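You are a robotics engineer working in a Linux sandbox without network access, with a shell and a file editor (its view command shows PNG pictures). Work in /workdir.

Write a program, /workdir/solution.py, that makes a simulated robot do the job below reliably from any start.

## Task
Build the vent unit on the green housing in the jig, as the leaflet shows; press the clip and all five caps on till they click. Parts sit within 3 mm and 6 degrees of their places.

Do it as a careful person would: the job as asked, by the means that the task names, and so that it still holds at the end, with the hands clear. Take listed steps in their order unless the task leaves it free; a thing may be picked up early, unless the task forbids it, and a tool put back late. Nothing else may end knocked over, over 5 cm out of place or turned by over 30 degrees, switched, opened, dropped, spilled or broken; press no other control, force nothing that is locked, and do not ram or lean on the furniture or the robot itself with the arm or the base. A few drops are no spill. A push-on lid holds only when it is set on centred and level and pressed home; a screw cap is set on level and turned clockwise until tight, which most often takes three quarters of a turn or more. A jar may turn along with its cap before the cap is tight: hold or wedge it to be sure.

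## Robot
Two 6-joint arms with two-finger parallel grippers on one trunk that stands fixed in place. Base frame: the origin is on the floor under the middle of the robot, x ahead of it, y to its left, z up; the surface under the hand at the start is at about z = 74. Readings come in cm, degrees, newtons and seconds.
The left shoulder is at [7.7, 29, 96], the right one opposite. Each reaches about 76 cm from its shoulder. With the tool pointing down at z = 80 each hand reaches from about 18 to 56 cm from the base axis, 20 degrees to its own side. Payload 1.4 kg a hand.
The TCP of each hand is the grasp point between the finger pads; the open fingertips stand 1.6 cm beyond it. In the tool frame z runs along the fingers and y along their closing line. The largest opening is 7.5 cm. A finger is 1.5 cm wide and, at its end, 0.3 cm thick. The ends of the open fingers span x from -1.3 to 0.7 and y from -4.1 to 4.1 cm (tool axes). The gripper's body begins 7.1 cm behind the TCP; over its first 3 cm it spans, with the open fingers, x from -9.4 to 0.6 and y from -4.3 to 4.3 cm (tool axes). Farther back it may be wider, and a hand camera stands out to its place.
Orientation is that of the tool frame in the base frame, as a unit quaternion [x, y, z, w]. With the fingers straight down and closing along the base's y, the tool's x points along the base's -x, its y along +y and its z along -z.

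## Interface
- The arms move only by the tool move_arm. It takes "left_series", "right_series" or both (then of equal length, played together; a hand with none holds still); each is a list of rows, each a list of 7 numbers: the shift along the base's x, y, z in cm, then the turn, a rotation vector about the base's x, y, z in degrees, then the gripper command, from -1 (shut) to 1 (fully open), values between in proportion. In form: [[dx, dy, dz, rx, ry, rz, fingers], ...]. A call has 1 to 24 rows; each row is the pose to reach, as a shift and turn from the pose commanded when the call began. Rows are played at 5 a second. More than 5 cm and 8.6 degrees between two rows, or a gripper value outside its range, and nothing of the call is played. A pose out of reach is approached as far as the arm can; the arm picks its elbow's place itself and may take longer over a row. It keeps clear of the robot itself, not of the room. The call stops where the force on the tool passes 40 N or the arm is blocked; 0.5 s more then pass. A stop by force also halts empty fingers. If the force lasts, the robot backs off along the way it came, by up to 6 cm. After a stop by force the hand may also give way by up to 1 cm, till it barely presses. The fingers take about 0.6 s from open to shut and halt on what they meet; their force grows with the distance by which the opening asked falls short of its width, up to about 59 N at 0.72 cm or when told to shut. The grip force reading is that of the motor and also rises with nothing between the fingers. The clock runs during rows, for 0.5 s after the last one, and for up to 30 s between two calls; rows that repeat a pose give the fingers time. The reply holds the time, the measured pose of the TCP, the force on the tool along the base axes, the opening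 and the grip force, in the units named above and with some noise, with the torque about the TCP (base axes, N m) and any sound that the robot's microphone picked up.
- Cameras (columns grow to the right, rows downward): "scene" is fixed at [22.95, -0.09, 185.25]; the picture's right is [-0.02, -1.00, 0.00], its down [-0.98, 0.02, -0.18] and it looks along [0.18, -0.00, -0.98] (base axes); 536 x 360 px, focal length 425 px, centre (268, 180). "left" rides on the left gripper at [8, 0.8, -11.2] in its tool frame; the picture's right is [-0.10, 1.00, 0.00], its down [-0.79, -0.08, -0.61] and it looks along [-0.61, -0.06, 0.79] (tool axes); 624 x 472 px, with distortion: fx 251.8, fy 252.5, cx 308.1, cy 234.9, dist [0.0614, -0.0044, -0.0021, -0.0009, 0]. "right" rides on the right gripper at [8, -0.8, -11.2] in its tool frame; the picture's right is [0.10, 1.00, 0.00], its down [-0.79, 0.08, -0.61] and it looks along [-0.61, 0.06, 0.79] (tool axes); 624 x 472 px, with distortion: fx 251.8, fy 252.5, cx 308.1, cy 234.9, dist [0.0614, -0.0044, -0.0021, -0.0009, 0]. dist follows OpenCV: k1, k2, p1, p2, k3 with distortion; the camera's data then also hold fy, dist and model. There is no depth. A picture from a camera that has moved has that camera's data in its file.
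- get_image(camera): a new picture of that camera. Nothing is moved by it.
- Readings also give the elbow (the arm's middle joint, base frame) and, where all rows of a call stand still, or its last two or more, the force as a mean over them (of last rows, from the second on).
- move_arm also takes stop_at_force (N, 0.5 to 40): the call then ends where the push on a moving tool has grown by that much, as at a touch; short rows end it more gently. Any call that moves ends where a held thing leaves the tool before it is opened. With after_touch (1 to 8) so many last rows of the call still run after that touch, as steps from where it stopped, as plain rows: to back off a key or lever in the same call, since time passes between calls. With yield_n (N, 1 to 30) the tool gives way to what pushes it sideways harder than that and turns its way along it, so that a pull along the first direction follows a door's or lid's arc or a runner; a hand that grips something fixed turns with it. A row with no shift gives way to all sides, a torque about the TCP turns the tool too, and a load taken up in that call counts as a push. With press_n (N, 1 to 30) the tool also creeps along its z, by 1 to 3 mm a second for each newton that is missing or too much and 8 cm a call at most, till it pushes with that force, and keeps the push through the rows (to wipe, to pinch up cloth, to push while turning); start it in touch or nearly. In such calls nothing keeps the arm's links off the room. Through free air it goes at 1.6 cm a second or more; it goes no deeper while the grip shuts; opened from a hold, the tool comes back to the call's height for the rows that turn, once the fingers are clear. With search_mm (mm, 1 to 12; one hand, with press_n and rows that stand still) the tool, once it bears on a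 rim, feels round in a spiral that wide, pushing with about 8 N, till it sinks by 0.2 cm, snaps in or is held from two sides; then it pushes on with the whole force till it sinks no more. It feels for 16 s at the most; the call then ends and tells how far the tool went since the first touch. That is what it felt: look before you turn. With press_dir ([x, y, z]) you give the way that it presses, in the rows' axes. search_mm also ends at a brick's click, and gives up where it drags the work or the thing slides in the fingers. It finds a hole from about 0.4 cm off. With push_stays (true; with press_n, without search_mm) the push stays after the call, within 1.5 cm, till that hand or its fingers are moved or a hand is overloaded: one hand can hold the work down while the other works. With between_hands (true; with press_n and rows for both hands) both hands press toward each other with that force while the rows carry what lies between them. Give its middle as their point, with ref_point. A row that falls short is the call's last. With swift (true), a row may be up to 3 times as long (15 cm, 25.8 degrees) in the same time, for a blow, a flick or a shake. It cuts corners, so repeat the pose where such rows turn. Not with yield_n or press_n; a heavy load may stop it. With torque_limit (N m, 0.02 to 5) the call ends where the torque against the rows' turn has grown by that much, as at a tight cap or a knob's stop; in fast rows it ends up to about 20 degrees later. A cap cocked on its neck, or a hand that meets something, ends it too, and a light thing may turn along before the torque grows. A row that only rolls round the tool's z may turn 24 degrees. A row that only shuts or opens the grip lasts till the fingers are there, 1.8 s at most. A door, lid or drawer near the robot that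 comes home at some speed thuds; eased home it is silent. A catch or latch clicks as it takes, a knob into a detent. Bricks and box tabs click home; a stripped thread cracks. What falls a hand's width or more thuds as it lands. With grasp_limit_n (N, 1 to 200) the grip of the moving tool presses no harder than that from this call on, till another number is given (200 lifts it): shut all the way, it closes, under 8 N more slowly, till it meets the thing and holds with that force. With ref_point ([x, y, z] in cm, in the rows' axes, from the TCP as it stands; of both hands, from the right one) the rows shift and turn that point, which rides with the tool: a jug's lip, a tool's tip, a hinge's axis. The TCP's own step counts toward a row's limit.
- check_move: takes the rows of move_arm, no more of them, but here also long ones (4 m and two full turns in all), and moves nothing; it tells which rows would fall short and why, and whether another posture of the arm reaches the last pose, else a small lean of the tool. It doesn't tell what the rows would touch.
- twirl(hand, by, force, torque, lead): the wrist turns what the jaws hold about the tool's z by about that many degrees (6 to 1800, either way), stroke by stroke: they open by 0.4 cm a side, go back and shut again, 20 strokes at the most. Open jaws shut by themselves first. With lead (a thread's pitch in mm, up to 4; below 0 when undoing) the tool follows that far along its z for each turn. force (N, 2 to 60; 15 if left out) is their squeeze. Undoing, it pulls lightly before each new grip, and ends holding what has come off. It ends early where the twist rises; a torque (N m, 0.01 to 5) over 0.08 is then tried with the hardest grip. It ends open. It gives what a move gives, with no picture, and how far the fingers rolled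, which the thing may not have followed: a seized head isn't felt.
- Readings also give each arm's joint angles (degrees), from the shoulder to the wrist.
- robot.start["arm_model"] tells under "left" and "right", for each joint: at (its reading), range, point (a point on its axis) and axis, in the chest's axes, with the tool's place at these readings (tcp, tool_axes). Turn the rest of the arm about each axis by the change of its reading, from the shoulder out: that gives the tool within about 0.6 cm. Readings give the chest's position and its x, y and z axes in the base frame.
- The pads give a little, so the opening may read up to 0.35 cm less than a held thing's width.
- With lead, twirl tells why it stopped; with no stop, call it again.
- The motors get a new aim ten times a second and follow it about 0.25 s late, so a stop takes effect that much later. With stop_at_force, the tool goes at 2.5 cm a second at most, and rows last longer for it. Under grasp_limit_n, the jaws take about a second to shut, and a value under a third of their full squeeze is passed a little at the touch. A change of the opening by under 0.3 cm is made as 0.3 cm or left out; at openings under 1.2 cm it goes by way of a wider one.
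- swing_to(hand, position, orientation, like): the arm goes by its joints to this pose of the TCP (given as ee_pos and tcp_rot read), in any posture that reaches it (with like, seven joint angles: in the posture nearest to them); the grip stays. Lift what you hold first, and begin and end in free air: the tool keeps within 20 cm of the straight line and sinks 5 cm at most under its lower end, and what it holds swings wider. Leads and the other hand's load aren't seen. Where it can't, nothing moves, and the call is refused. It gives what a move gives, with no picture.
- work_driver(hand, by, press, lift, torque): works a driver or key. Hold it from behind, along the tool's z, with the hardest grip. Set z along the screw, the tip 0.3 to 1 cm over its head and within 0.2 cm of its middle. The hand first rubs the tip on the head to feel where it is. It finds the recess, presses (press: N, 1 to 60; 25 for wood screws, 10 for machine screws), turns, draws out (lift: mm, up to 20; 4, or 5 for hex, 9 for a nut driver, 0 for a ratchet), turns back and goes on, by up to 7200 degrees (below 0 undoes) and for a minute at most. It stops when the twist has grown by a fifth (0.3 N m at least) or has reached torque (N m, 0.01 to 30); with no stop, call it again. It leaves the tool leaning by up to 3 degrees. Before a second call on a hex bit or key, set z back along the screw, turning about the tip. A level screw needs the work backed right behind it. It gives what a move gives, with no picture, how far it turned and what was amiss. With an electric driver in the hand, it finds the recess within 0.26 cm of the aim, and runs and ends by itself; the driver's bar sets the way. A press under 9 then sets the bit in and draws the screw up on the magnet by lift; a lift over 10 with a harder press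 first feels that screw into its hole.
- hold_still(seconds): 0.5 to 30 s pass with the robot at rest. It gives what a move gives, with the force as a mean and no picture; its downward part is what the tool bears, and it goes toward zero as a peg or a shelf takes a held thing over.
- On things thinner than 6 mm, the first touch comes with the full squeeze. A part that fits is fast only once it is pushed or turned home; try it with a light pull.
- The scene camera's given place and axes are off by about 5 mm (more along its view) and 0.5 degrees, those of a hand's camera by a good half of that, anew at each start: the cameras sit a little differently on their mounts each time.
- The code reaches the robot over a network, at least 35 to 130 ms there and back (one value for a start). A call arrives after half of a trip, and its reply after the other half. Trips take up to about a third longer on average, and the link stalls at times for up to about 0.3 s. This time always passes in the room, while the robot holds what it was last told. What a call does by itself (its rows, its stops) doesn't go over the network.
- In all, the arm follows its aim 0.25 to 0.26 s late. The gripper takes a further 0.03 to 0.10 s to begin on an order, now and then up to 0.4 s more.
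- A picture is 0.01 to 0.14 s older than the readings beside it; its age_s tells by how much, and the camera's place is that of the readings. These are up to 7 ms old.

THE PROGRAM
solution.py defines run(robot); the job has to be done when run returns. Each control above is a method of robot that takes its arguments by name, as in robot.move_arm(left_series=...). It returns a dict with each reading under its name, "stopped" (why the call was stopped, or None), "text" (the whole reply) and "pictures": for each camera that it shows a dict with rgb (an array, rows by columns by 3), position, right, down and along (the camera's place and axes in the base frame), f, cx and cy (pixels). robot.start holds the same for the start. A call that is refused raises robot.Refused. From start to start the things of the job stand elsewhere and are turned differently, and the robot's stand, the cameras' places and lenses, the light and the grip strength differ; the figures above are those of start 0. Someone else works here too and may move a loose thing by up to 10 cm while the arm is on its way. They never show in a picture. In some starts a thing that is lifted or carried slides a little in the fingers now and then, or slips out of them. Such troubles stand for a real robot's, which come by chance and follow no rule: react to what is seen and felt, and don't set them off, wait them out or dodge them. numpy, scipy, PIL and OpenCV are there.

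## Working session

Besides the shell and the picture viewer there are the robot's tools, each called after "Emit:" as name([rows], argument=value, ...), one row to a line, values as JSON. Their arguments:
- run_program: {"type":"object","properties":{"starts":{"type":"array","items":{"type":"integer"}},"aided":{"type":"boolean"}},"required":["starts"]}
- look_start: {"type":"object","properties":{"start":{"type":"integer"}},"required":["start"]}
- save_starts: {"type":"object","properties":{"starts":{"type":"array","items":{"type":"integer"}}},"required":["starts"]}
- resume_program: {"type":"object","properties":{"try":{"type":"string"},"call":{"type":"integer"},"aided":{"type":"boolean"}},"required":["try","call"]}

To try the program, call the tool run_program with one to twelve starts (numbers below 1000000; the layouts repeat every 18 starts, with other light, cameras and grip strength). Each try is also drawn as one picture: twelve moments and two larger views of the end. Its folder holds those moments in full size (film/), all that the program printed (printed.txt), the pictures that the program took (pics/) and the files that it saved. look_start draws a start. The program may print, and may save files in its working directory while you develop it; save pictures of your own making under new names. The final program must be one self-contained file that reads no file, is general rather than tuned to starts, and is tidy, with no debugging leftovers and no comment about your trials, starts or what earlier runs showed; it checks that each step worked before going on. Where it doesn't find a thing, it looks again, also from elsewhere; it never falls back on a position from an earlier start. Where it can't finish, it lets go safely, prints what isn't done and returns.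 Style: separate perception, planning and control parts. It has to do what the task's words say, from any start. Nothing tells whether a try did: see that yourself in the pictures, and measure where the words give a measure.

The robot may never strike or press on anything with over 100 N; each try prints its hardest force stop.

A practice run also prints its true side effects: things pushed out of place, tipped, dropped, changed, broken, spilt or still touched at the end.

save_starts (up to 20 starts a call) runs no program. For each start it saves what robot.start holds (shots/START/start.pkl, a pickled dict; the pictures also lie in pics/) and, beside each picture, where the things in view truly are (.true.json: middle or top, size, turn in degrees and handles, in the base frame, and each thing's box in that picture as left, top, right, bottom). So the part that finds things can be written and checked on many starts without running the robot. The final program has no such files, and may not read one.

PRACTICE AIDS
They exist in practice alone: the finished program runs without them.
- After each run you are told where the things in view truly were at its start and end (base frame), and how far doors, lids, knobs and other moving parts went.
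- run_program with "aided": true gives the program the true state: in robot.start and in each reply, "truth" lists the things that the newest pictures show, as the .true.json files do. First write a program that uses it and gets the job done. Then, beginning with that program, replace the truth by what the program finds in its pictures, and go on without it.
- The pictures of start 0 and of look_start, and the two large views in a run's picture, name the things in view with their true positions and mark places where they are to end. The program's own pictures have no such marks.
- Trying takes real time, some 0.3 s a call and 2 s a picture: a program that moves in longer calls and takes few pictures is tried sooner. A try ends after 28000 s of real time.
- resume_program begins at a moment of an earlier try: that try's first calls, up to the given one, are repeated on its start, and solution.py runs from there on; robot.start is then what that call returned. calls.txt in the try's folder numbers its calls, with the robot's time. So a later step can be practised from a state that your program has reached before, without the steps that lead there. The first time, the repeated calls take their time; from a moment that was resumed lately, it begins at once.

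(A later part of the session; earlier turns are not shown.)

```bash
cd /workdir; cat src/a_geom.py src/b_shapes.py
```

```text
"""Builds the vent unit on the housing in the jig with a two-armed robot.

Lengths are in cm and angles in degrees.  Poses are 4 x 4 matrices.  The file has these parts:
geometry, shapes of the things, perception, planning, control, and the job itself.
"""
import itertools
from collections import namedtuple
from contextlib import suppress
from functools import cached_property, lru_cache
from operator import attrgetter

import cv2
import numpy as np
from scipy.linalg import block_diag, eigh
from scipy.ndimage import gaussian_filter1d, map_coordinates, maximum_filter1d
from scipy.spatial import ConvexHull
from scipy.spatial.transform import Rotation

# ======================================================================================
# Geometry
# ======================================================================================

UP = np.array([0.0, 0.0, 1.0])


def unit(v):
    v = np.asarray(v, float)
    return v / np.maximum(np.linalg.norm(v, axis=-1, keepdims=True), 1e-12)


def turn(rotvec):
    """Rotation matrix of a rotation vector in degrees."""
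    return cv2.Rodrigues(np.radians(np.asarray(rotvec, float)))[0]


def turn_of(matrix):
    """Rotation vector, in degrees, of a rotation matrix."""
    return Rotation.from_matrix(matrix[:3, :3]).as_rotvec(degrees=True)


def pose(place=(0, 0, 0), axes=None):
    T = np.eye(4)
    T[:3, 3] = place
    if axes is not None:
        T[:3, :3] = axes
    return T


def flat_pose(place, yaw=0.0):
    return pose(place, turn([0, 0, yaw]))


def inverse(T):
    return pose(-T[:3, :3].T @ T[:3, 3], T[:3, :3].T)


def apply(T, points):
    """Many points moved by one pose, or one point moved by many poses."""
    return np.asarray(points, float) @ np.swapaxes(T[..., :3, :3], -1, -2) + T[..., :3, 3]


def shifted(T, shift):
    return pose(T[:3, 3] + shift, T[:3, :3])


def nudged(T, step):
    """T moved by a step of six numbers (shift, turn) in its own axes."""
    return T @ pose(step[:3], turn(step[3:]))


def step_between(A, B):
    """The step for which nudged(A, step) is B."""
    D = inverse(A) @ B
    return np.r_[D[:3, 3], turn_of(D)]


def heading_of(vector):
    return np.degrees(np.arctan2(vector[..., 1], vector[..., 0]))


def yaw_of(T):
    return heading_of(T[:3, 0])


def tilt_of(T):
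    return np.degrees(np.arccos(np.clip(T[2, 2], -1, 1)))


def wrap(angle, period=360.0):
    return (angle + period / 2) % period - period / 2


class Block:
    """A convex solid with flat faces."""

    def __init__(self, corners, stuff):
        self.stuff = stuff
        self.corners = np.asarray(corners, float)
        hull = ConvexHull(self.corners)
        planes = hull.equations
        first = np.argmax(planes[:, :3] @ planes[:, :3].T > 0.99999, axis=1)
        self.planes = planes[np.unique(first)]
        edges = {}
        for k, (triangle, others) in enumerate(zip(hull.simplices, hull.neighbors)):
            for corner, other in zip(triangle, others):
                if first[k] != first[other]:
                    edges[tuple(sorted(set(triangle) - {corner}))] = (planes[k, :3], planes[other, :3])
        self.edges = [(self.corners[a], self.corners[b], faces) for (a, b), faces in sorted(edges.items())]


def box(x, y, z, stuff, yaw=0):
    return Block(np.array(list(itertools.product(x, y, z))) @ turn([0, 0, yaw]).T, stuff)


Drum = namedtuple("Drum", "x y radius bottom top stuff")


class Shape:
    """A rigid thing made of blocks and upright drums, with points along its edges.

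    A solid whose stuff is ANY only hides what is behind it.
    """

    def __init__(self, solids, spacing=0.25, fewest=0):
        self.solids = solids
        self.blocks = [s for s in solids if isinstance(s, Block)]
        self.drums = [s for s in solids if isinstance(s, Drum)]
        self.stuff = np.array([s.stuff for s in self.blocks + self.drums])
        most = max([len(b.planes) for b in self.blocks], default=1)
        self.planes = np.array([np.resize(b.planes, (most, 4)) for b in self.blocks], np.float32)
        self.rounds = np.array([d[:5] for d in self.drums], float).reshape(-1, 5)
        self.spacing = spacing
        rows = []
        for block in self.blocks:
            for a, b, faces in block.edges:
                rows += [np.r_[a + t * (b - a), unit(b - a), faces[0], faces[1]]
                         for t in self._fractions(np.linalg.norm(b - a), fewest * (np.linalg.norm(b - a) > 0.3))]
        for drum in self.drums:
            for angle in 2 * np.pi * self._fractions(max(2 * np.pi * drum.radius, 12 * spacing)):
                out = np.array([np.cos(angle), np.sin(angle), 0])
                for z, end in ((drum.bottom, -UP), (drum.top, UP)):
                    if end[2] > 0 or drum.top - drum.bottom > 0.1:
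                        rows.append(np.r_[drum.radius * out + [drum.x, drum.y, z], -out[1], out[0], 0, out, end])
        self.rows = np.array(rows)
        corners = [b.corners for b in self.blocks]
        corners += [[(x - r, y - r, bottom), (x + r, y + r, top)] for x, y, r, bottom, top in self.rounds]
        self.low, self.high = np.vstack(corners).min(0), np.vstack(corners).max(0)

    def _fractions(self, length, fewest=0):
        count = max(int(length / self.spacing + 0.37), fewest)
        return (np.arange(count) + 0.5) / max(count, 1)

    def outline(self, eye):
        """Points on the edges and outlines that face the eye, and the directions of these edges."""
        sight = eye - self.rows[:, :3]
        facing = ((sight * self.rows[:, 6:9]).sum(1) > 0) | ((sight * self.rows[:, 9:]).sum(1) > 0)
        points, ways = [self.rows[:, :3]], [self.rows[:, 3:6]]
        for x, y, radius, bottom, top in self.rounds:
            heights = bottom + (top - bottom) * self._fractions(top - bottom)
            toward = np.arctan2(eye[1] - y, eye[0] - x)
            spread = np.arccos(min(radius / np.hypot(eye[0] - x, eye[1] - y), 1.0))
            for angle in (toward - spread, toward + spread):
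                foot = [x + radius * np.cos(angle), y + radius * np.sin(angle), 0]
                points.append(foot + heights[:, None] * UP)
                ways.append(np.tile(UP, (len(heights), 1)))
        points, ways = np.vstack(points), np.vstack(ways)
        return points, ways, np.r_[facing, np.ones(len(points) - len(facing), bool)]

    def cast(self, eye, rays):
        """For each ray: how far it goes to this shape, what stuff it meets and the normal there."""
        depth, stuff, normal = np.full(len(rays), np.inf), np.zeros(len(rays), int), np.zeros((len(rays), 3))
        with np.errstate(divide="ignore", invalid="ignore"):
            ends = (np.array([self.low, self.high]) - eye)[:, None] / rays
            near = np.flatnonzero(ends.min(0).max(1) <= ends.max(0).min(1))
            if not len(near):
                return depth, stuff, normal
            rays = rays[near]
            hits = [hit(eye, rays) for hit, solids in ((self._hit_blocks, self.blocks), (self._hit_drums, self.drums))
                    if solids]
        reach, normals = np.hstack([h[0] for h in hits]), np.hstack([h[1] for h in hits])
        each, first = np.arange(len(rays)), reach.argmin(1)
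        depth[near], stuff[near], normal[near] = reach[each, first], self.stuff[first], normals[each, first]
        return depth, stuff, normal

    def _hit_blocks(self, eye, rays):
        normals = self.planes[..., :3]
        slope = np.einsum("bpk,rk->prb", normals, rays.astype(np.float32), optimize=True)
        t = -(normals @ eye + self.planes[..., 3]).T[:, None].astype(np.float32) / slope
        entries = np.where(slope < 0, t, -np.inf)
        enter, leave = entries.max(0), np.where(slope >= 0, t, np.inf).min(0)
        reach = np.where((enter < leave) & (enter > 0), enter, np.inf)
        return reach, normals[np.arange(len(normals)), entries.argmax(0)]

    def _hit_drums(self, eye, rays):
        x, y, radius, bottom, top = self.rounds.T
        ox, oy, dx, dy, dz = eye[0] - x, eye[1] - y, rays[:, :1], rays[:, 1:2], rays[:, 2:]
        a, b = dx * dx + dy * dy, ox * dx + oy * dy
        root = np.sqrt(b * b - a * (ox * ox + oy * oy - radius * radius))
        t_low, t_high = (bottom - eye[2]) / dz, (top - eye[2]) / dz
        wall, lid = (-b - root) / a, np.minimum(t_low, t_high)
        enter, leave = np.maximum(wall, lid), np.minimum((-b + root) / a, np.maximum(t_low, t_high))
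        reach = np.where((enter < leave) & (enter > 0), enter, np.inf)
        side = np.stack([(ox + wall * dx) / radius, (oy + wall * dy) / radius, 0 * wall], -1)
        return reach, np.where((wall > lid)[..., None], side, -np.sign(dz)[..., None] * UP)


def cast(things, eye, rays):
    """Casts rays at (shape, pose) pairs: depth, stuff, normal and the index of what each ray meets."""
    depth, stuff = np.full(len(rays), 1e4), np.zeros(len(rays), int)
    normal, index = np.zeros((len(rays), 3)), np.full(len(rays), -1)
    for k, (shape, T) in enumerate(things):
        d, s, n = shape.cast(apply(inverse(T), eye), rays @ T[:3, :3])
        first = d < depth
        depth[first], stuff[first], normal[first], index[first] = d[first], s[first], n[first] @ T[:3, :3].T, k
    return depth, stuff, normal, index


class Lens:
    """Maps between points in a camera's axes and its pixels."""

    def __init__(self, data):
        self.height, self.width = data["rgb"].shape[:2]
        self.focal = np.array([data["f"], data.get("fy", data["f"])], float)
        self.centre = np.array([data["cx"], data["cy"]], float) - 0.5
        self.k1, self.k2, self.p1, self.p2, self.k3 = data.get("dist", np.zeros(5))

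    def _distort(self, xy):
        x, y = xy[..., 0], xy[..., 1]
        r2 = np.minimum(x * x + y * y, 4.0)
        gain = 1 + r2 * (self.k1 + r2 * (self.k2 + r2 * self.k3))
        return np.stack([x * gain + 2 * self.p1 * x * y + self.p2 * (r2 + 2 * x * x),
                         y * gain + 2 * self.p2 * x * y + self.p1 * (r2 + 2 * y * y)], -1)

    def project(self, points):
        return self._distort(points[..., :2] / np.maximum(points[..., 2:], 0.01)) * self.focal + self.centre

    def rays(self, pixels):
        wanted = (np.asarray(pixels, float) - self.centre) / self.focal
        xy = wanted.copy()
        for _ in range(8):
            xy += 0.85 * (wanted - self._distort(xy))
        return unit(np.concatenate([xy, np.ones_like(xy[..., :1])], -1))

    def shows(self, pixels, margin=0):
        return np.all((pixels >= margin) & (pixels <= np.array([self.width, self.height]) - 1 - margin), -1)


# ======================================================================================
# Shapes of the things.  Each stands on z = 0 of its own axes.
# ======================================================================================

ANY, TABLE, GREEN, METAL, DARK, SLATE, WHITE, YELLOW, BRASS, ORANGE, BLUE, PLEATS, STEEL, HOLE = range(14)
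QUARTERS = (0, 90, 180, 270)

PLATE, FLOOR, POST_TOP, PIN_TOP, SPINDLE_TOP = 9.445, 1.18, 3.61, 6.0, 4.3
PIN_PLACES = [(x, y) for x in (5.6, -5.6) for y in (-5.6, 5.6)]
SLOT_DISTANCE, SLOT_WIDTH = 6.3, 0.74
RACK_TOP, RACK_SLOTS = 1.2, (-6.75, -2.25, 2.25, 6.75)


def square(half, bottom, top, stuff):
    return box((-half, half), (-half, half), (bottom, top), stuff)


def jig_solids():
    solids = [square(PLATE, 0, 0.8, METAL), square(7, 0.8, 1.16, GREEN), Drum(0, 0, 0.3, 1.16, 4.25, STEEL)]
    solids += [Drum(x, y, 0.29, POST_TOP, 5.93, GREEN) for x, y in PIN_PLACES]
    for yaw in QUARTERS:
        solids.append(box((4.26, 7), (4.26, 7), (1.16, POST_TOP), GREEN, yaw))
        for side in (-1, 1):
            solids.append(box((7.07, 8.06), (side * 4.04, side * 6.59), (0.8, 1.99), DARK, yaw))
            solids += [box(rib, (side * 3.7, side * 4.26), (1.16, POST_TOP), GREEN, yaw)
                       for rib in ((5.71, 5.93), (6.67, 7))]
    return solids


def rack_solids():
    rails = [box((-2.5, 2.5), (y + side * 0.35, y + side * 0.69), (1.12, 2.3), DARK)
             for y in RACK_SLOTS for side in (-1, 1)]
    return rails + [box((-3.5, 3.5), (-8.88, 8.88), (0, 1.12), DARK)]


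def hole(x, y, radius, height):
    return Drum(x, y, radius, height, height + 0.005, HOLE)


def stack(stuff, *steps):
    """Drums on top of each other, each given by its radius and its top."""
    bottoms = [0] + [top for _, top in steps]
    return [Drum(0, 0, radius, bottom, top, stuff) for (radius, top), bottom in zip(steps, bottoms)]


def cover_solids():
    corners = [(sx * x, sy * y, z) for sx in (-1, 1) for sy in (-1, 1) for x, y in ((7, 6.66), (6.66, 7))
               for z in (0, 0.26)]
    return ([Block(corners, GREEN), Drum(0, 0, 1.3, 0.26, 2.06, GREEN), hole(0, 0, 0.89, 2.06)]
            + [hole(x, y, 0.375, 0.26) for x, y in PIN_PLACES])


class Kind:
    """A kind of part: its shape, and how it is held.

    width is the size between the fingers, tips the height of the fingertips over its underside, squeeze the
    grip in newtons, period the turn after which it looks the same (0 if it is round), and clicks tells whether
    it has to be pressed on.
    """

    def __init__(self, name, count, stuff, solids, width, tips, squeeze, period=0, clicks=False):
        self.name, self.count, self.stuff = name, count, stuff
        self.width, self.tips, self.squeeze, self.period, self.clicks = width, tips, squeeze, period, clicks
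        self.shape = Shape(solids, 0.25 if period else 0.15, 8)
        self.radius, self.height = self.shape.high[0], self.shape.high[2]
        self.small = self.radius < 2


BUSH = Kind("brass bush", 1, BRASS, stack(BRASS, (0.99, 0.26), (0.585, 2.46)) + [hole(0, 0, 0.32, 2.46)],
            width=1.2, tips=1.1, squeeze=30)
FAN = Kind("fan wheel", 1, SLATE,
           stack(SLATE, (4.2, 0.19), (1.19, 2.18)) + [hole(0, 0, 0.64, 2.18), Drum(0, 0, 3.9, 0.3, 1.0, ANY)],
           width=2.4, tips=0.9, squeeze=30)
CLIP = Kind("spindle clip", 1, YELLOW, stack(YELLOW, (0.9, 0.8), (0.78, 0.93)),
            width=1.8, tips=0.25, squeeze=35, clicks=True)
FILTER = Kind("filter", 4, BLUE,
              [box((-4.2, 4.2), (-0.25, 0.25), (0, 3.5), BLUE), box((-3.7, 3.7), (-0.255, 0.255), (0.6, 3.09), PLEATS)],
              width=0.5, tips=2.0, squeeze=50, period=180)
DAMPER = Kind("rubber damper", 4, DARK, stack(DARK, (0.875, 1.17)) + [hole(0, 0, 0.38, 1.17)],
              width=1.8, tips=0.3, squeeze=25)
COVER = Kind("cover", 1, GREEN, cover_solids(), width=2.6, tips=0.7, squeeze=40, period=90)
CAP = Kind("corner cap", 4, WHITE, stack(WHITE, (0.79, 1.21), (0.67, 1.35)),
           width=1.6, tips=0.5, squeeze=35, clicks=True)
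DUST_CAP = Kind("dust cap", 1, ORANGE, stack(ORANGE, (1.67, 1.31), (1.55, 1.45)),
                width=3.4, tips=0.4, squeeze=35, clicks=True)
KINDS = (BUSH, FAN, CLIP, FILTER, DAMPER, COVER, CAP, DUST_CAP)

# Where a part goes, and the height of its underside when it first meets what guides it there.
Seat = namedtuple("Seat", "kind pose entry")
SEATS = ([Seat(BUSH, pose([0, 0, FLOOR]), SPINDLE_TOP), Seat(FAN, pose([0, 0, 1.43]), 3.66),
          Seat(CLIP, pose([0, 0, 3.7]), SPINDLE_TOP)]
         + [Seat(FILTER, flat_pose([0, 0, 0], yaw) @ pose([0, SLOT_DISTANCE, FLOOR]), POST_TOP)
            for yaw in (-90, 180, 0, 90)]
         + [Seat(DAMPER, pose([x, y, POST_TOP]), PIN_TOP) for x, y in PIN_PLACES]
         + [Seat(COVER, pose([0, 0, 4.81]), PIN_TOP)]
         + [Seat(CAP, pose([x, y, 5.07]), PIN_TOP) for x, y in PIN_PLACES]
         + [Seat(DUST_CAP, pose([0, 0, 5.85]), 6.87)])

JIG = Shape(jig_solids())
RACK = Shape(rack_solids())
TABLE_TOP = Shape([square(200, -2, -1, TABLE)], 100)

# Sections through a finger in the tool's axes: z, front x, back x, inner y and outer y.
FINGER_SECTIONS = ((1.6, 0.54, -0.67, 0.0, 0.28), (-0.87, 0.48, -2.63, 0.0, 0.76), (-2.8, 0.52, -4.78, 0.2, 1.49),
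                   (-4.3, 0.52, -6.1, 0.2, 2.13), (-5.15, 0.52, -9.3, 0.2, 2.45))
TIP, TIP_FRONT = FINGER_SECTIONS[0][:2]
WIDEST = 7.5
CAMERA_BODY = Block([(x, y, z) for y in (-2, 2) for x, z in
                     ((8.85, -10.55), (10.1, -12.3), (8.45, -13.6), (0, -12.6), (0, -11.5))], ANY)


def hand_shape(opening):
    return _hand_shape(round(opening * 50) / 50)


@lru_cache(maxsize=None)
def _hand_shape(opening):
    solids = []
    for side in (-1, 1):
        rings = [[(x, side * (opening / 2 + y), z) for x in (front, back) for y in (inner, outer)]
                 for z, front, back, inner, outer in FINGER_SECTIONS]
        solids += [Block(a + b, SLATE) for a, b in zip(rings, rings[1:])]
    half = max(4.5, opening / 2 + 2.7)
    body = [box((-9.5, 0.8), (-half, half), (-9.5, -5.0), ANY), box((-8, 0.5), (-4, 4), (-20, -9.5), ANY)]
    return Shape(solids + body, 0.2)


class Part:
    """One part, and where it is believed to be."""

    def __init__(self, kind, place, score=0.0):
        self.kind, self.pose, self.score = kind, place, score

    def thing(self):
        return self.kind.shape, self.pose


class Load(Part):
    """A part in a hand; its pose is in the tool's axes.

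    The hinge lies between the pads, with its y along the closing line and its z up the part.  The slip is the
    step about the hinge by which the part has moved since it was taken from its origin.  The doubt is how far
    it may be off along the camera's line of sight.
    """

    def __init__(self, kind, held, origin):
        super().__init__(kind, held)
        self.origin = origin
        up = held[:3, 2]
        ahead = unit(np.cross([0, 1, 0], up))
        self.hinge = pose([0, 0, TIP - 0.4], np.array([ahead, np.cross(up, ahead), up]).T)
        self.taken, self.slip, self.doubt = held, np.zeros(6), 0.35

    def move_hinge(self, moved):
        self.slip, self.pose = step_between(self.hinge, moved), moved @ inverse(self.hinge) @ self.taken


class Bench:
    """All that is known of the things, in the jig's axes, whose origin is on the table under the spindle."""

    def __init__(self):
        self.loose, self.fitted = [], []
        self.rack = None
        self.walls, self.off_table = np.zeros((0, 3)), np.zeros((0, 2))

    def is_table(self, point, radius):
        return np.linalg.norm(self.off_table - point[:2], axis=1).min(initial=np.inf) > radius

    def is_open_table(self, point):
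        """Whether a point is over the table, and over neither the jig nor the rack."""
        on_rack = self.rack is not None and np.all(np.abs(apply(inverse(self.rack), point))[:2] < RACK.high[:2] + 0.4)
        return np.abs(point[:2]).max() > PLATE + 0.4 and not on_rack

    def unit_things(self, without=None):
        return [(JIG, np.eye(4))] + [part.thing() for part in self.fitted if part is not without]

    def table_things(self, without=None):
        things = [part.thing() for part in self.loose if part is not without]
        return things + ([] if self.rack is None else [(RACK, self.rack)])

    def things(self, without=None):
        return self.unit_things(without) + self.table_things(without)

    def loose_of(self, kind):
        return [part for part in self.loose if part.kind is kind]

    def missing(self):
        known = [part.kind for part in self.loose + self.fitted]
        return [kind for kind in KINDS if known.count(kind) < kind.count]
```

```bash
cd /workdir; cat src/c_vision.py src/c_wfind.py
```

```text
# ======================================================================================
# Perception: pictures, edges and fits
# ======================================================================================

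GAMMA = 2.2
SWELL = 0.3
TABLE_TINT = np.array([-0.18, 0.14])
# For each stuff, the ranges of log(red / green), log(blue / green) and brightness (the table's is 1).
LOOKS = {
    ANY: ((-9, 9), (-9, 9), (0.001, 99)),
    TABLE: ((-0.32, -0.09), (0.06, 0.26), (0.4, 1.9)),
    GREEN: ((-0.55, -0.09), (-0.75, -0.17), (0.25, 3.0)),
    METAL: ((-0.06, 0.14), (-0.15, 0.06), (0.65, 4.0)),
    DARK: ((-0.2, 0.25), (-0.25, 0.2), (0.001, 0.6)),
    SLATE: ((-0.2, 0.2), (-0.22, 0.12), (0.03, 1.0)),
    WHITE: ((-0.05, 0.15), (-0.17, 0.05), (0.85, 4.0)),
    YELLOW: ((0.05, 0.35), (-3.0, -0.6), (0.5, 3.0)),
    BRASS: ((0.1, 0.6), (-2.5, -0.4), (0.15, 3.0)),
    ORANGE: ((0.55, 1.5), (-2.0, -0.4), (0.2, 2.0)),
    BLUE: ((-1.5, -0.38), (0.28, 0.8), (0.15, 1.6)),
    PLEATS: ((-0.12, 0.2), (-0.25, 0.08), (0.15, 2.0)),
    STEEL: ((-0.25, 0.15), (-0.35, 0.1), (0.4, 3.0)),
    HOLE: ((-9, 9), (-9, 9), (0.001, 1.2)),
}
LOOK_RANGES = np.array([[a, b, np.log(light)] for _, (a, b, light) in sorted(LOOKS.items())], np.float32)
# In a shadow, or seen at a slant, things are darker and greyer.
DULL_RANGES = np.sort(np.dstack([LOOK_RANGES, LOOK_RANGES * [[0.35], [0.35], [1]] - [[0], [0], [0.9]]]))[..., ::3]
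LOOK_MARGINS = np.array([0.04, 0.04, 0.15], np.float32)


def tint_of(rgb):
    logs = np.log(np.maximum(rgb, 0) + 4)
    return np.stack([logs[..., 0] - logs[..., 1], logs[..., 2] - logs[..., 1], logs[..., 1]], -1)


class Picture:
    """A camera's picture, with its colours measured against those of the table."""

    def __init__(self, data):
        self.lens = Lens(data)
        self.rgb = data["rgb"].astype(np.float32)
        axes = Rotation.from_matrix(np.array([data["right"], data["down"], data["along"]]).T).as_matrix()
        self.given = pose(data["position"], axes)
        self.maps = {}
        self.smooth = cv2.GaussianBlur(self.rgb, (0, 0), 0.7)
        tint = tint_of(cv2.resize(self.rgb, None, fx=0.25, fy=0.25, interpolation=cv2.INTER_AREA)).reshape(-1, 3)
        table = tint[(np.abs(tint[:, :2] - TABLE_TINT).max(1) < 0.1) & (tint[:, 2] > np.log(50))]
        self.balance = np.zeros(3, np.float32) + [0, 0, np.log(100)]
        if len(table) > 100:
            self.balance = np.median(table, 0) - np.r_[TABLE_TINT, 0]

    def likeness(self, rgb, stuff, looks=LOOK_RANGES):
        """From 0 to 1: how well colours go with a stuff."""
        tint, ranges = tint_of(rgb) - self.balance, looks[stuff]
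        beyond = np.maximum(np.maximum(ranges[..., 0] - tint, tint - ranges[..., 1]), 0) / LOOK_MARGINS
        return np.exp(-0.5 * (beyond ** 2).sum(-1))

    def loose_likeness(self, rgb, stuff):
        return np.maximum(self.likeness(rgb, stuff), 0.4 * self.likeness(rgb, stuff, DULL_RANGES))

    def map_of(self, stuff):
        if stuff not in self.maps:
            self.maps[stuff] = self.likeness(self.smooth, stuff).astype(np.float32)
        return self.maps[stuff]

    def grid(self, step):
        """Rays through every so many pixels, as rows and columns."""
        rows, columns = np.mgrid[0:self.lens.height:step, 0:self.lens.width:step]
        return self.lens.rays(np.stack([columns, rows], -1))

    def hidden_by(self, things, step=4):
        """Which pixels these things cover, with a small margin."""
        rays = self.grid(step)
        hit = cast(things, np.zeros(3), rays.reshape(-1, 3))[3].reshape(rays.shape[:2]) >= 0
        hit = np.kron(hit, np.ones((step, step))).astype(np.uint8)[:self.lens.height, :self.lens.width]
        return cv2.dilate(hit, np.ones((step + 1, step + 1), np.uint8), anchor=(0, 0)) > 0

    def colours(self, pixels):
        pixels = np.asarray(pixels, np.float32)
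        rows = pixels.reshape(len(pixels), -1, 2)
        found = cv2.remap(self.rgb, rows[..., 0], rows[..., 1], cv2.INTER_CUBIC, borderMode=cv2.BORDER_REPLICATE)
        return found.reshape(pixels.shape[:-1] + (3,))


class Edges:
    """Edge points that a picture ought to show of some things, and where it has them.

    Things are (shape, pose) pairs in the camera's axes; the others hide them or stand behind them.
    """

    STEP = 0.5
    SIDE = 2.0

    def __init__(self, picture, things, others):
        self.picture = picture
        lens, scene, eye = picture.lens, things + others, np.zeros(3)
        points, ways, ids = [], [], []
        for shape, T in things:
            p, w, facing = shape.outline(inverse(T)[:3, 3])
            points.append(apply(T, p[facing]))
            ways.append(w[facing] @ T[:3, :3].T)
            ids.append(np.flatnonzero(facing))
        points, ways, ids = np.vstack(points), np.vstack(ways), np.concatenate(ids)
        pixels, distance = lens.project(points), np.linalg.norm(points, axis=1)
        along = lens.project(points + 0.01 * ways) - pixels
        keep = (points[:, 2] > 2) & lens.shows(pixels, 5) & (np.linalg.norm(along, axis=1) * points[:, 2] > 0.6)
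        keep[keep] = cast(scene, eye, unit(points[keep]))[0] > distance[keep] - 0.12
        points, pixels, along, distance, ids = points[keep], pixels[keep], unit(along[keep]), distance[keep], ids[keep]
        across = np.stack([-along[:, 1], along[:, 0]], 1)
        probes = lens.rays(pixels + np.array([-2.4, -0.5, 0.5, 2.4])[:, None, None] * across).reshape(-1, 3)
        depth, stuff, normal, index = (a.reshape((4, len(points)) + a.shape[1:]) for a in cast(scene, eye, probes))

        def alike(a, b, cosine):
            return (stuff[a] == stuff[b]) & (((normal[a] * normal[b]).sum(1) > cosine) | (stuff[a] == ANY))

        own = (index >= 0) & (index < len(things)) & (np.abs(depth - distance) < 0.6)
        keep = own[1:3].any(0) & ~(own & (stuff == ANY)).any(0) & (depth.min(0) > distance - 1.5)
        clean = alike(0, 1, 0.3) & alike(2, 3, 0.3)
        border = (stuff[1] != stuff[2]) & (stuff[0] == stuff[1]) & (stuff[2] == stuff[3])
        keep &= border | (clean & ~alike(1, 2, 0.8))
        self.trust = np.where(border & clean, 1.0, 0.4)[keep]
        self.points, self.across, self.ids = points[keep], across[keep], ids[keep]
        self.stuffs, self.outward = stuff[1:3, keep], (1.0 * own[1] - own[2])[keep]
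        self.pixels, self.quality, self.weights = pixels[keep], 0 * self.trust, 0 * self.trust

    def search(self, motion, reach):
        """Looks across each edge, up to reach pixels from where this motion puts it."""
        if not len(self.points):
            return
        start = self.picture.lens.project(apply(motion, self.points))
        side = int(self.SIDE / self.STEP)
        count = int(np.ceil(reach / self.STEP)) + side + 2
        offsets = np.arange(-count, count + 1) * self.STEP
        line = start[:, None] + offsets[:, None] * self.across[:, None]
        along = self.across[:, None, ::-1] * [1, -1]
        profile = sum(self.picture.colours(line + k * along) for k in (-1, 0, 1)) / 3
        before, after, offsets = profile[:, :-2 * side], profile[:, 2 * side:], offsets[side:-side]
        light = np.maximum(profile, 1) ** GAMMA
        slope = gaussian_filter1d(light, 1.3, axis=1, order=1)[:, side:-side] / self.STEP
        sharpness = np.maximum((slope * unit(light[:, 2 * side:] - light[:, :-2 * side])).sum(-1), 0)
        strength = sharpness / (GAMMA * np.maximum((before + after).mean(-1) / 2, 20) ** (GAMMA - 1))
        like_before, like_after = (
            maximum_filter1d(self.picture.loose_likeness(profile, stuff[:, None]), 4, axis=1, origin=origin)
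            for stuff, origin in zip(self.stuffs, (1, -2)))
        fitting = (0.03 + like_before[:, :-2 * side]) * (0.03 + like_after[:, 2 * side:])
        peak = (sharpness[:, 1:-1] >= sharpness[:, :-2]) & (sharpness[:, 1:-1] > sharpness[:, 2:])
        quality = (strength ** 2 / (strength ** 2 + 7 ** 2) * np.sqrt(fitting))[:, 1:-1] * peak
        best = (quality * np.exp(-0.5 * (offsets[1:-1] / reach) ** 2)).argmax(1)
        each = np.arange(len(best))
        left, middle, right = (sharpness[each, best + k] for k in range(3))
        shift = np.clip(0.5 * (left - right) / np.minimum(left - 2 * middle + right, -1e-6), -0.5, 0.5)
        self.pixels = start + (offsets[best + 1] + shift * self.STEP)[:, None] * self.across
        self.quality = quality[each, best] * self.picture.lens.shows(self.pixels, 3)
        self.weights = self.quality * self.trust

    def misses(self, motion, swell=0.0):
        """By how many pixels the edges, moved and with their outlines swollen, miss those found."""
        pixels = self.picture.lens.project(apply(motion, self.points))
        return ((pixels - self.pixels) * self.across).sum(1) + swell * self.outward

    def borne_out(self, swell):
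        tolerance = np.maximum(0.05 * self.picture.lens.focal[0] / self.points[:, 2], 1)
        return (np.abs(self.misses(np.eye(4), swell)) < tolerance) & (self.quality > 0.25)

    def support(self, swell):
        """The share of the edges between different stuffs that the picture bears out, in the worst direction."""
        plain = (self.stuffs[0] != self.stuffs[1]) & (self.stuffs != HOLE).all(0)
        ways, good = self.across[plain], self.borne_out(swell)[plain]
        return float(eigh(ways.T @ (ways * good[:, None]), ways.T @ ways + 0.2 * np.eye(2), eigvals_only=True)[0])


def robust_fit(misses, weights, start, prior, scale, rounds=4):
    """Minimises weighted misses, discounting those beyond scale, with a prior information matrix about zero.

    Returns the solution and its information matrix.
    """
    x = np.array(start, float)
    for _ in range(rounds):
        r = misses(x)
        J = np.stack([(misses(x + 1e-3 * e) - r) / 1e-3 for e in np.eye(len(x))], 1)
        w = weights / (1 + (r / scale) ** 2) ** 2 / max(scale, 1.0) ** 2
        information = J.T @ (J * w[:, None]) + prior
        x -= np.linalg.solve(information, J.T @ (w * r) + prior @ x)
    return x, information


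def information_of(*spread):
    return np.diag(1 / np.square(np.array(spread, float)))


# The score is the share of all edges, faint ones too, that are borne out.
Fit = namedtuple("Fit", "pose information support score edges")


def fit_edges(picture, pivot, things, others, prior, reach, start=np.zeros(6)):
    """Moves things together, about a pivot, till their edges lie on those in the picture.

    All poses are in the camera's axes.  The prior is the information on the pivot's step beforehand.
    The fit holds the pivot's new pose.  As blur makes things look bigger or smaller, their swell is fitted too.
    """
    step, prior, back = np.r_[start, 0], block_diag(prior, SWELL ** -2), inverse(pivot)
    for k, r in enumerate([r for r in (16, 11, 8, 5, 3.5) if r <= reach] + [2.5, 1.5]):
        if k == 0 or r in (8, 2.5):
            drawn = nudged(pivot, step[:6])
            edges = Edges(picture, [(shape, drawn @ back @ T) for shape, T in things], others)

        def motion(x, undo=inverse(drawn)):
            return nudged(pivot, x[:6]) @ undo

        edges.search(motion(step), r)
        step, information = robust_fit(lambda x: edges.misses(motion(x), x[6]), edges.weights, step, prior, 0.55 * r)
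    edges.points = apply(motion(step), edges.points)
    information = np.linalg.inv(np.linalg.inv(information)[:6, :6])
    score = edges.borne_out(step[6]).sum() / max(len(edges.points), 12)
    return Fit(nudged(pivot, step[:6]), information, edges.support(step[6]), score, edges)


def seen_from(camera, things):
    back = inverse(camera)
    return [(shape, back @ T) for shape, T in things]


def rough_turn(picture, things, others, span):
    """The turn about the camera, up to span degrees, that lays the colours of the jig best on the picture."""
    rays = picture.grid(5).reshape(-1, 3)
    stuff = cast(things, np.zeros(3), rays)[1]
    free = ~picture.hidden_by(others)[::5, ::5]
    green, table = (cv2.GaussianBlur(picture.map_of(s), (0, 0), 2)[::5, ::5] for s in (GREEN, TABLE))
    marks = [(rays[chosen][::1 + chosen.sum() // 300], chosen.sum() * free * scores) for chosen, scores in
             ((stuff == GREEN, 2 * green - 1), ((stuff == METAL) | (stuff == DARK), 0.6 - 1.2 * (green + table)))
             if chosen.any()]
    best = np.zeros(3)
    for size, count in ((2.5, int(np.ceil(span / 2.5))), (1.0, 1), (0.4, 1)):
        options = best + size * np.array(list(itertools.product(range(-count, count + 1), repeat=3)))
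        turns = Rotation.from_rotvec(options, degrees=True).as_matrix().transpose(0, 2, 1)
        total = np.zeros(len(options))
        for some, scores in marks:
            pixels = picture.lens.project(some @ turns) / 5
            total += map_coordinates(scores, [pixels[..., 1], pixels[..., 0]], order=1).mean(1)
        best = options[total.argmax()]
    return np.r_[0, 0, 0, best]


# ======================================================================================
# Perception: finding the things
# ======================================================================================

TABLE_HEIGHT = 74.0
CELL = 0.4
GRID = np.stack(np.meshgrid(np.arange(-45, 90, CELL), np.arange(-75, 70, CELL), indexing="ij"), -1)
ROUGH = information_of(0.6, 0.6, 0.15, 0.3, 0.3, 4)
SLIP = information_of(0.08, 0.06, 0.3, 1.0, 3.0, 2.0)
WIDE_SLIP = information_of(0.4, 0.1, 0.5, 3.0, 10.0, 4.0)


def ring(inner, outer):
    return lambda x, y: (np.maximum(abs(x), abs(y)) >= inner) & (np.maximum(abs(x), abs(y)) < outer)


# How the larger things look from above: for each of their colours, its height and where it lies.
JIG_MARKS = ((GREEN, 1.5, ring(0, 6.3)), (METAL, 0.8, ring(8.2, 9.2)), (TABLE, 0, ring(10.2, 11.4)))
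COVER_MARKS = ((GREEN, 0.3, ring(0, 6.7)), (TABLE, 0, ring(7.4, 8.6)))
RACK_MARKS = ((BLUE, RACK_TOP + FILTER.height, lambda x, y: (abs(x) < 4.2) & (abs(abs(abs(y) - 4.5) - 2.25) < 0.3)),
              (SLATE, RACK_TOP, lambda x, y: (abs(x) < 3.5) & (abs(y) < 8.8)),
              (TABLE, 0, lambda x, y: (abs(x) < 6) & (abs(y) < 11) & ((abs(x) > 4.8) | (abs(y) > 9.6))))


class View:
    """A picture, its camera's pose, and the hand that is in front of it (in the camera's axes)."""

    def __init__(self, picture, camera, hand):
        self.picture, self.camera, self.hand = picture, camera, hand

    @cached_property
    def free(self):
        return ~self.picture.hidden_by(self.hand)

    def around(self, things):
        return self.hand + seen_from(self.camera, things + [(TABLE_TOP, np.eye(4))])

    def fit(self, shape, place, prior, others, reach):
        """Fits one thing, starting from place."""
        seen = inverse(self.camera) @ place
        fit = fit_edges(self.picture, seen, [(shape, seen)], self.around(others), prior, reach)
        return fit._replace(pose=self.camera @ fit.pose)

    def pixels_of(self, points):
        """Where points lie in the picture, and whether they are in plain view there."""
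        seen = apply(inverse(self.camera), points)
        pixels = self.picture.lens.project(seen)
        shown = self.picture.lens.shows(pixels, 2) & (seen[..., 2] > 0.4 * np.linalg.norm(seen, axis=-1))
        column, row = np.moveaxis(np.where(shown[..., None], pixels.round(), 0).astype(int), -1, 0)
        return (row, column), shown & self.free[row, column]

    def from_above(self, stuff, height):
        """For each cell of the grid at this height: 1 where it shows the stuff, -1 where not, 0 if unseen."""
        pixels, shown = self.pixels_of(np.dstack([GRID, np.full(GRID.shape[:2], height)]))
        return ((2 * self.picture.map_of(stuff)[pixels] - 1) * shown).astype(np.float32)

    def point_at(self, pixel, height):
        ray = self.camera[:3, :3] @ self.picture.lens.rays(pixel)
        return self.camera[:3, 3] + ray * (height - self.camera[2, 3]) / min(ray[2], -0.05)

    def has_table_round(self, point, kind):
        angles = np.radians(np.arange(0, 360, 15))
        pixels, shown = self.pixels_of((kind.radius + 0.7) * np.c_[np.cos(angles), np.sin(angles), 0 * angles]
                                       + point * [1, 1, 0])
        return (self.picture.map_of(TABLE)[pixels] * shown).sum() > 0.35 * shown.sum()

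    def worth(self, place):
        """How well this view can tell where a thing is: the more, the nearer and the more from above."""
        sight = self.camera[:3, 3] - place[:3, 3]
        return min(30 * sight[2] / (sight @ sight), 1.0)

    def share_of(self, stuff, shape, place):
        """The share of a thing's visible area that has this stuff's colour; None if it is out of sight."""
        seen = inverse(self.camera) @ place
        corners = self.picture.lens.project(apply(seen, list(itertools.product(*zip(shape.low, shape.high)))))
        pixels = np.stack(np.meshgrid(*np.linspace(corners.min(0), corners.max(0), 24).T), -1).reshape(-1, 2)
        pixels = pixels[self.picture.lens.shows(pixels)]
        _, met, _, index = cast([(shape, seen)] + self.hand, np.zeros(3), self.picture.lens.rays(pixels))
        pixels = pixels[(index == 0) & (met == stuff)]
        if len(pixels) < 12 or seen[2, 3] < 2:
            return None
        return float(self.picture.likeness(self.picture.colours(pixels), stuff).mean())


def match_marks(view, marks, period, table=0.0):
    """The flat pose at which marks agree best with a view, and how well (up to 1)."""
    maps = [view.from_above(stuff, table + height) for stuff, height, _ in marks]
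    cells = CELL * np.stack(np.mgrid[-40:41, -40:41], -1)
    best = (None, -1.0)
    for yaw in np.arange(-period / 2, period / 2, 5.0):
        x, y = np.moveaxis(cells @ turn([0, 0, yaw])[:2, :2], -1, 0)
        scores = sum(cv2.filter2D(seen, -1, inside(x, y) / inside(x, y).sum(), borderType=cv2.BORDER_CONSTANT)
                     for seen, (_, _, inside) in zip(maps, marks)) / len(marks)
        if scores.max() > best[1]:
            best = (flat_pose(np.r_[GRID.reshape(-1, 2)[scores.argmax()], table], yaw), float(scores.max()))
    return best


def level(place, height):
    return flat_pose([place[0, 3], place[1, 3], height], yaw_of(place))


def find_by_marks(view, marks, period, things_at, others, shifts=(0,)):
    """Finds a larger thing; things_at gives its shapes for a pose.  Returns its pose and a score, or None.

    shifts are steps along its y by which it could be mistaken.
    """
    if view.picture.map_of(marks[0][0]).sum() < 150:
        return None
    place, score = match_marks(view, marks, period)
    if score < 0.3:
        return None
    starts = [inverse(view.camera) @ place @ pose([0, shift, 0]) for shift in shifts]
    fits = [fit_edges(view.picture, seen, things_at(seen), view.around(others), ROUGH, 8) for seen in starts]
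    fit = max(fits, key=lambda fit: fit.support * (len(fit.edges.points) > 80))
    if fit.support < 0.5 or len(fit.edges.points) <= 80:
        return None
    return level(view.camera @ fit.pose, 0), fit.support * score * view.worth(place)


def filter_places(rack):
    return [rack @ pose([0, y, RACK_TOP]) for y in RACK_SLOTS]


def find_rack(view, bench):
    def things_at(rack):
        return [(RACK, rack)] + [(FILTER.shape, place) for place in filter_places(rack)]

    return find_by_marks(view, RACK_MARKS, 180, things_at, bench.unit_things(), (0, -4.5, 4.5))


def find_cover(view, bench):
    found = find_by_marks(view, COVER_MARKS, 90, lambda place: [(COVER.shape, place)], bench.unit_things())
    return [Part(COVER, *found)] if found and np.abs(found[0][:2, 3]).max() > PLATE else []


def find_round(view, kind, bench):
    """Round parts of a kind that stand on the table: blobs of its colour and size whose outline fits."""
    mask = ((view.picture.map_of(kind.stuff) - view.picture.map_of(TABLE) > 0.4) & view.free).astype(np.uint8)
    mask = cv2.morphologyEx(mask, cv2.MORPH_OPEN, np.ones((2, 2), np.uint8))
    _, _, sizes, middles = cv2.connectedComponentsWithStats(mask)
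    fixed, found = bench.unit_things() + ([] if bench.rack is None else [(RACK, bench.rack)]), []
    for area, middle in zip(sizes[1:, cv2.CC_STAT_AREA], middles[1:]):
        point = view.point_at(middle, min(kind.height / 2, 0.8))
        seen = apply(inverse(view.camera), point)
        usual = np.pi * (kind.radius * view.picture.lens.focal[0]) ** 2 * np.linalg.norm(seen) / seen[2] ** 3
        if not 0.25 < area / usual < 3.5 or usual < 30 or not bench.is_open_table(point):
            continue
        fit = view.fit(kind.shape, pose([point[0], point[1], 0]), ROUGH, fixed, 8 if kind is FAN else 5)
        share = view.share_of(kind.stuff, kind.shape, fit.pose) or 0
        if fit.support > 0.6 and share > 0.4 and len(fit.edges.points) > 15 and view.has_table_round(point, kind):
            found.append(Part(kind, pose([*fit.pose[:2, 3], 0]), fit.support * share * view.worth(fit.pose)))
    return found


def find_parts(view, kind, bench):
    if kind is COVER:
        return find_cover(view, bench)
    if kind is not FILTER:
        return find_round(view, kind, bench)
    places = [] if bench.rack is None else filter_places(bench.rack)
    return [Part(FILTER, place, 1.0) for place in places if (view.share_of(BLUE, FILTER.shape, place) or 0) > 0.3]


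def gap_between(a, b):
    return np.linalg.norm(a[:2, 3] - b[:2, 3])


def merge_sightings(sightings, known):
    """The likeliest parts among sightings from several views, as many as are lacking beside the known ones."""
    groups = []
    for seen in sorted(sightings, key=lambda part: -part.score):
        same = [group for group in groups if group.kind is seen.kind and gap_between(group.pose, seen.pose) < 1.2]
        if same:
            same[0].score += seen.score
        else:
            groups.append(Part(seen.kind, seen.pose, seen.score))
    chosen = list(known)
    for group in sorted(groups, key=lambda part: -part.score):
        taken = any(gap_between(group.pose, part.pose) < (4 if part.kind is FAN else 1.2) for part in chosen)
        if not taken and sum(part.kind is group.kind for part in chosen) < group.kind.count:
            chosen.append(group)
    return chosen[len(known):]


def find_walls(views):
    """Points on the front of what stands up white behind the jig, such as the leaflet."""
    white, table = (sum(view.from_above(stuff, 0) > 0.3 for view in views) for stuff in (WHITE, TABLE))
    blocked = ((white > 1) & (table == 0) & (GRID[..., 0] > PLATE + 5)).astype(np.uint8)
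    blocked = cv2.morphologyEx(blocked, cv2.MORPH_OPEN, np.ones((7, 7), np.uint8))
    depth = CELL * cv2.distanceTransform(cv2.dilate(blocked, np.ones((3, 3), np.uint8)), cv2.DIST_L2, 3)[::3, ::3]
    near = (depth > 0) & (depth < 6)
    return np.c_[GRID[::3, ::3][near], 4 * depth[near]]


def find_off_table(views):
    """Points, at the table's height, that aren't known to be on it."""
    table = (sum(view.from_above(TABLE, 0) > 0.3 for view in views) > 0).astype(np.uint8)
    return GRID[::2, ::2][cv2.morphologyEx(table, cv2.MORPH_CLOSE, np.ones((15, 15), np.uint8))[::2, ::2] == 0]


def guess_jig(scene, hand_views):
    """The jig's pose in the base frame, roughly, from views whose cameras are given in that frame."""
    place, score = match_marks(scene, JIG_MARKS, 90, TABLE_HEIGHT)
    others = [match_marks(view, JIG_MARKS, 90, TABLE_HEIGHT) for view in hand_views]
    return max([(place, 2 * score if score > 0.42 else 0)] + others, key=lambda found: found[1])[0]


def find_camera(view, bench, doubt):
    """Where a view's camera truly is, from the jig and the cover; doubt is how many degrees it may be off."""
    things = seen_from(view.camera, bench.unit_things())
    marks = [thing for thing in things if thing[0] in (JIG, COVER.shape)]
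    others = [thing for thing in things if thing[0] not in (JIG, COVER.shape)]
    start = rough_turn(view.picture, things, view.hand, doubt) if doubt > 2 else np.zeros(6)
    spread = min(doubt, 4)
    prior = information_of(*[0.15 + spread / 3] * 3, *[spread] * 3)
    others += view.around(bench.table_things())
    fit = fit_edges(view.picture, np.eye(4), marks, others, prior, 5 + 2 * spread, start)
    return fit._replace(pose=view.camera @ inverse(fit.pose))


def find_load(view, mount, load, bench):
    """How a part sits in the fingers: the fit of its hinge, in the tool's axes."""
    back = inverse(mount)
    others = view.hand[:1] + View(view.picture, view.camera, []).around(bench.things())
    things = [(load.kind.shape, back @ load.taken)]
    depth = np.r_[load.doubt * unit((load.taken - mount)[:3, 3]) @ load.hinge[:3, :3], 0, 0, 0]
    tries = [(SLIP, load.slip, 8), (SLIP, np.zeros(6), 16), (SLIP, np.array([0, 0, -0.5, 0, 0, 0]), 16)]
    tries += [(WIDE_SLIP, np.array([along, 0, along, 0, pitch, 0]), 16)
              for along, pitch in ((0, 0), (0, 12), (0, -12), (0.4, 0), (-0.4, 0), (-0.8, 0), (0, 25), (0, -25))]
    fit = None
    for prior, start, reach in tries:
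        prior = np.linalg.inv(np.linalg.inv(prior) + np.outer(depth, depth))
        other = fit_edges(view.picture, back @ load.hinge, things, others, prior, reach, start)
        if fit is None or other.score > fit.score + 0.1:
            fit = other
        if fit.score > 0.8:
            break
    return fit._replace(pose=mount @ fit.pose)


def sits_well(view, part, bench):
    """Whether a view shows a fitted part on its place, all the way down and level."""
    fit = view.fit(part.kind.shape, part.pose, information_of(0.1, 0.1, 0.5, 3, 3, 1), bench.things(part), 8)
    step = step_between(part.pose, fit.pose)
    note('  fitted %.2f' % fit.support, step)  #dev
    return fit.support > 0.45 and np.abs(step[:3]).max() < 0.35 and np.abs(step[3:]).max() < 3


def find_mount(picture, mount, opening):
    """The camera's true pose on the tool, from how it sees the fingers."""
    tool, prior = inverse(mount), information_of(0.25, 0.25, 0.3, 0.2, 0.2, 0.2)
    starts = [np.r_[shift, 0, 0, 0] for shift in [np.zeros(3), *(0.35 * np.eye(3)), *(-0.35 * np.eye(3))]]
    fits = [fit_edges(picture, tool, [(hand_shape(opening), tool)], [], prior, 8, start) for start in starts]
    best = max(fits, key=lambda fit: fit.support)
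    return inverse(best.pose), best.support
```

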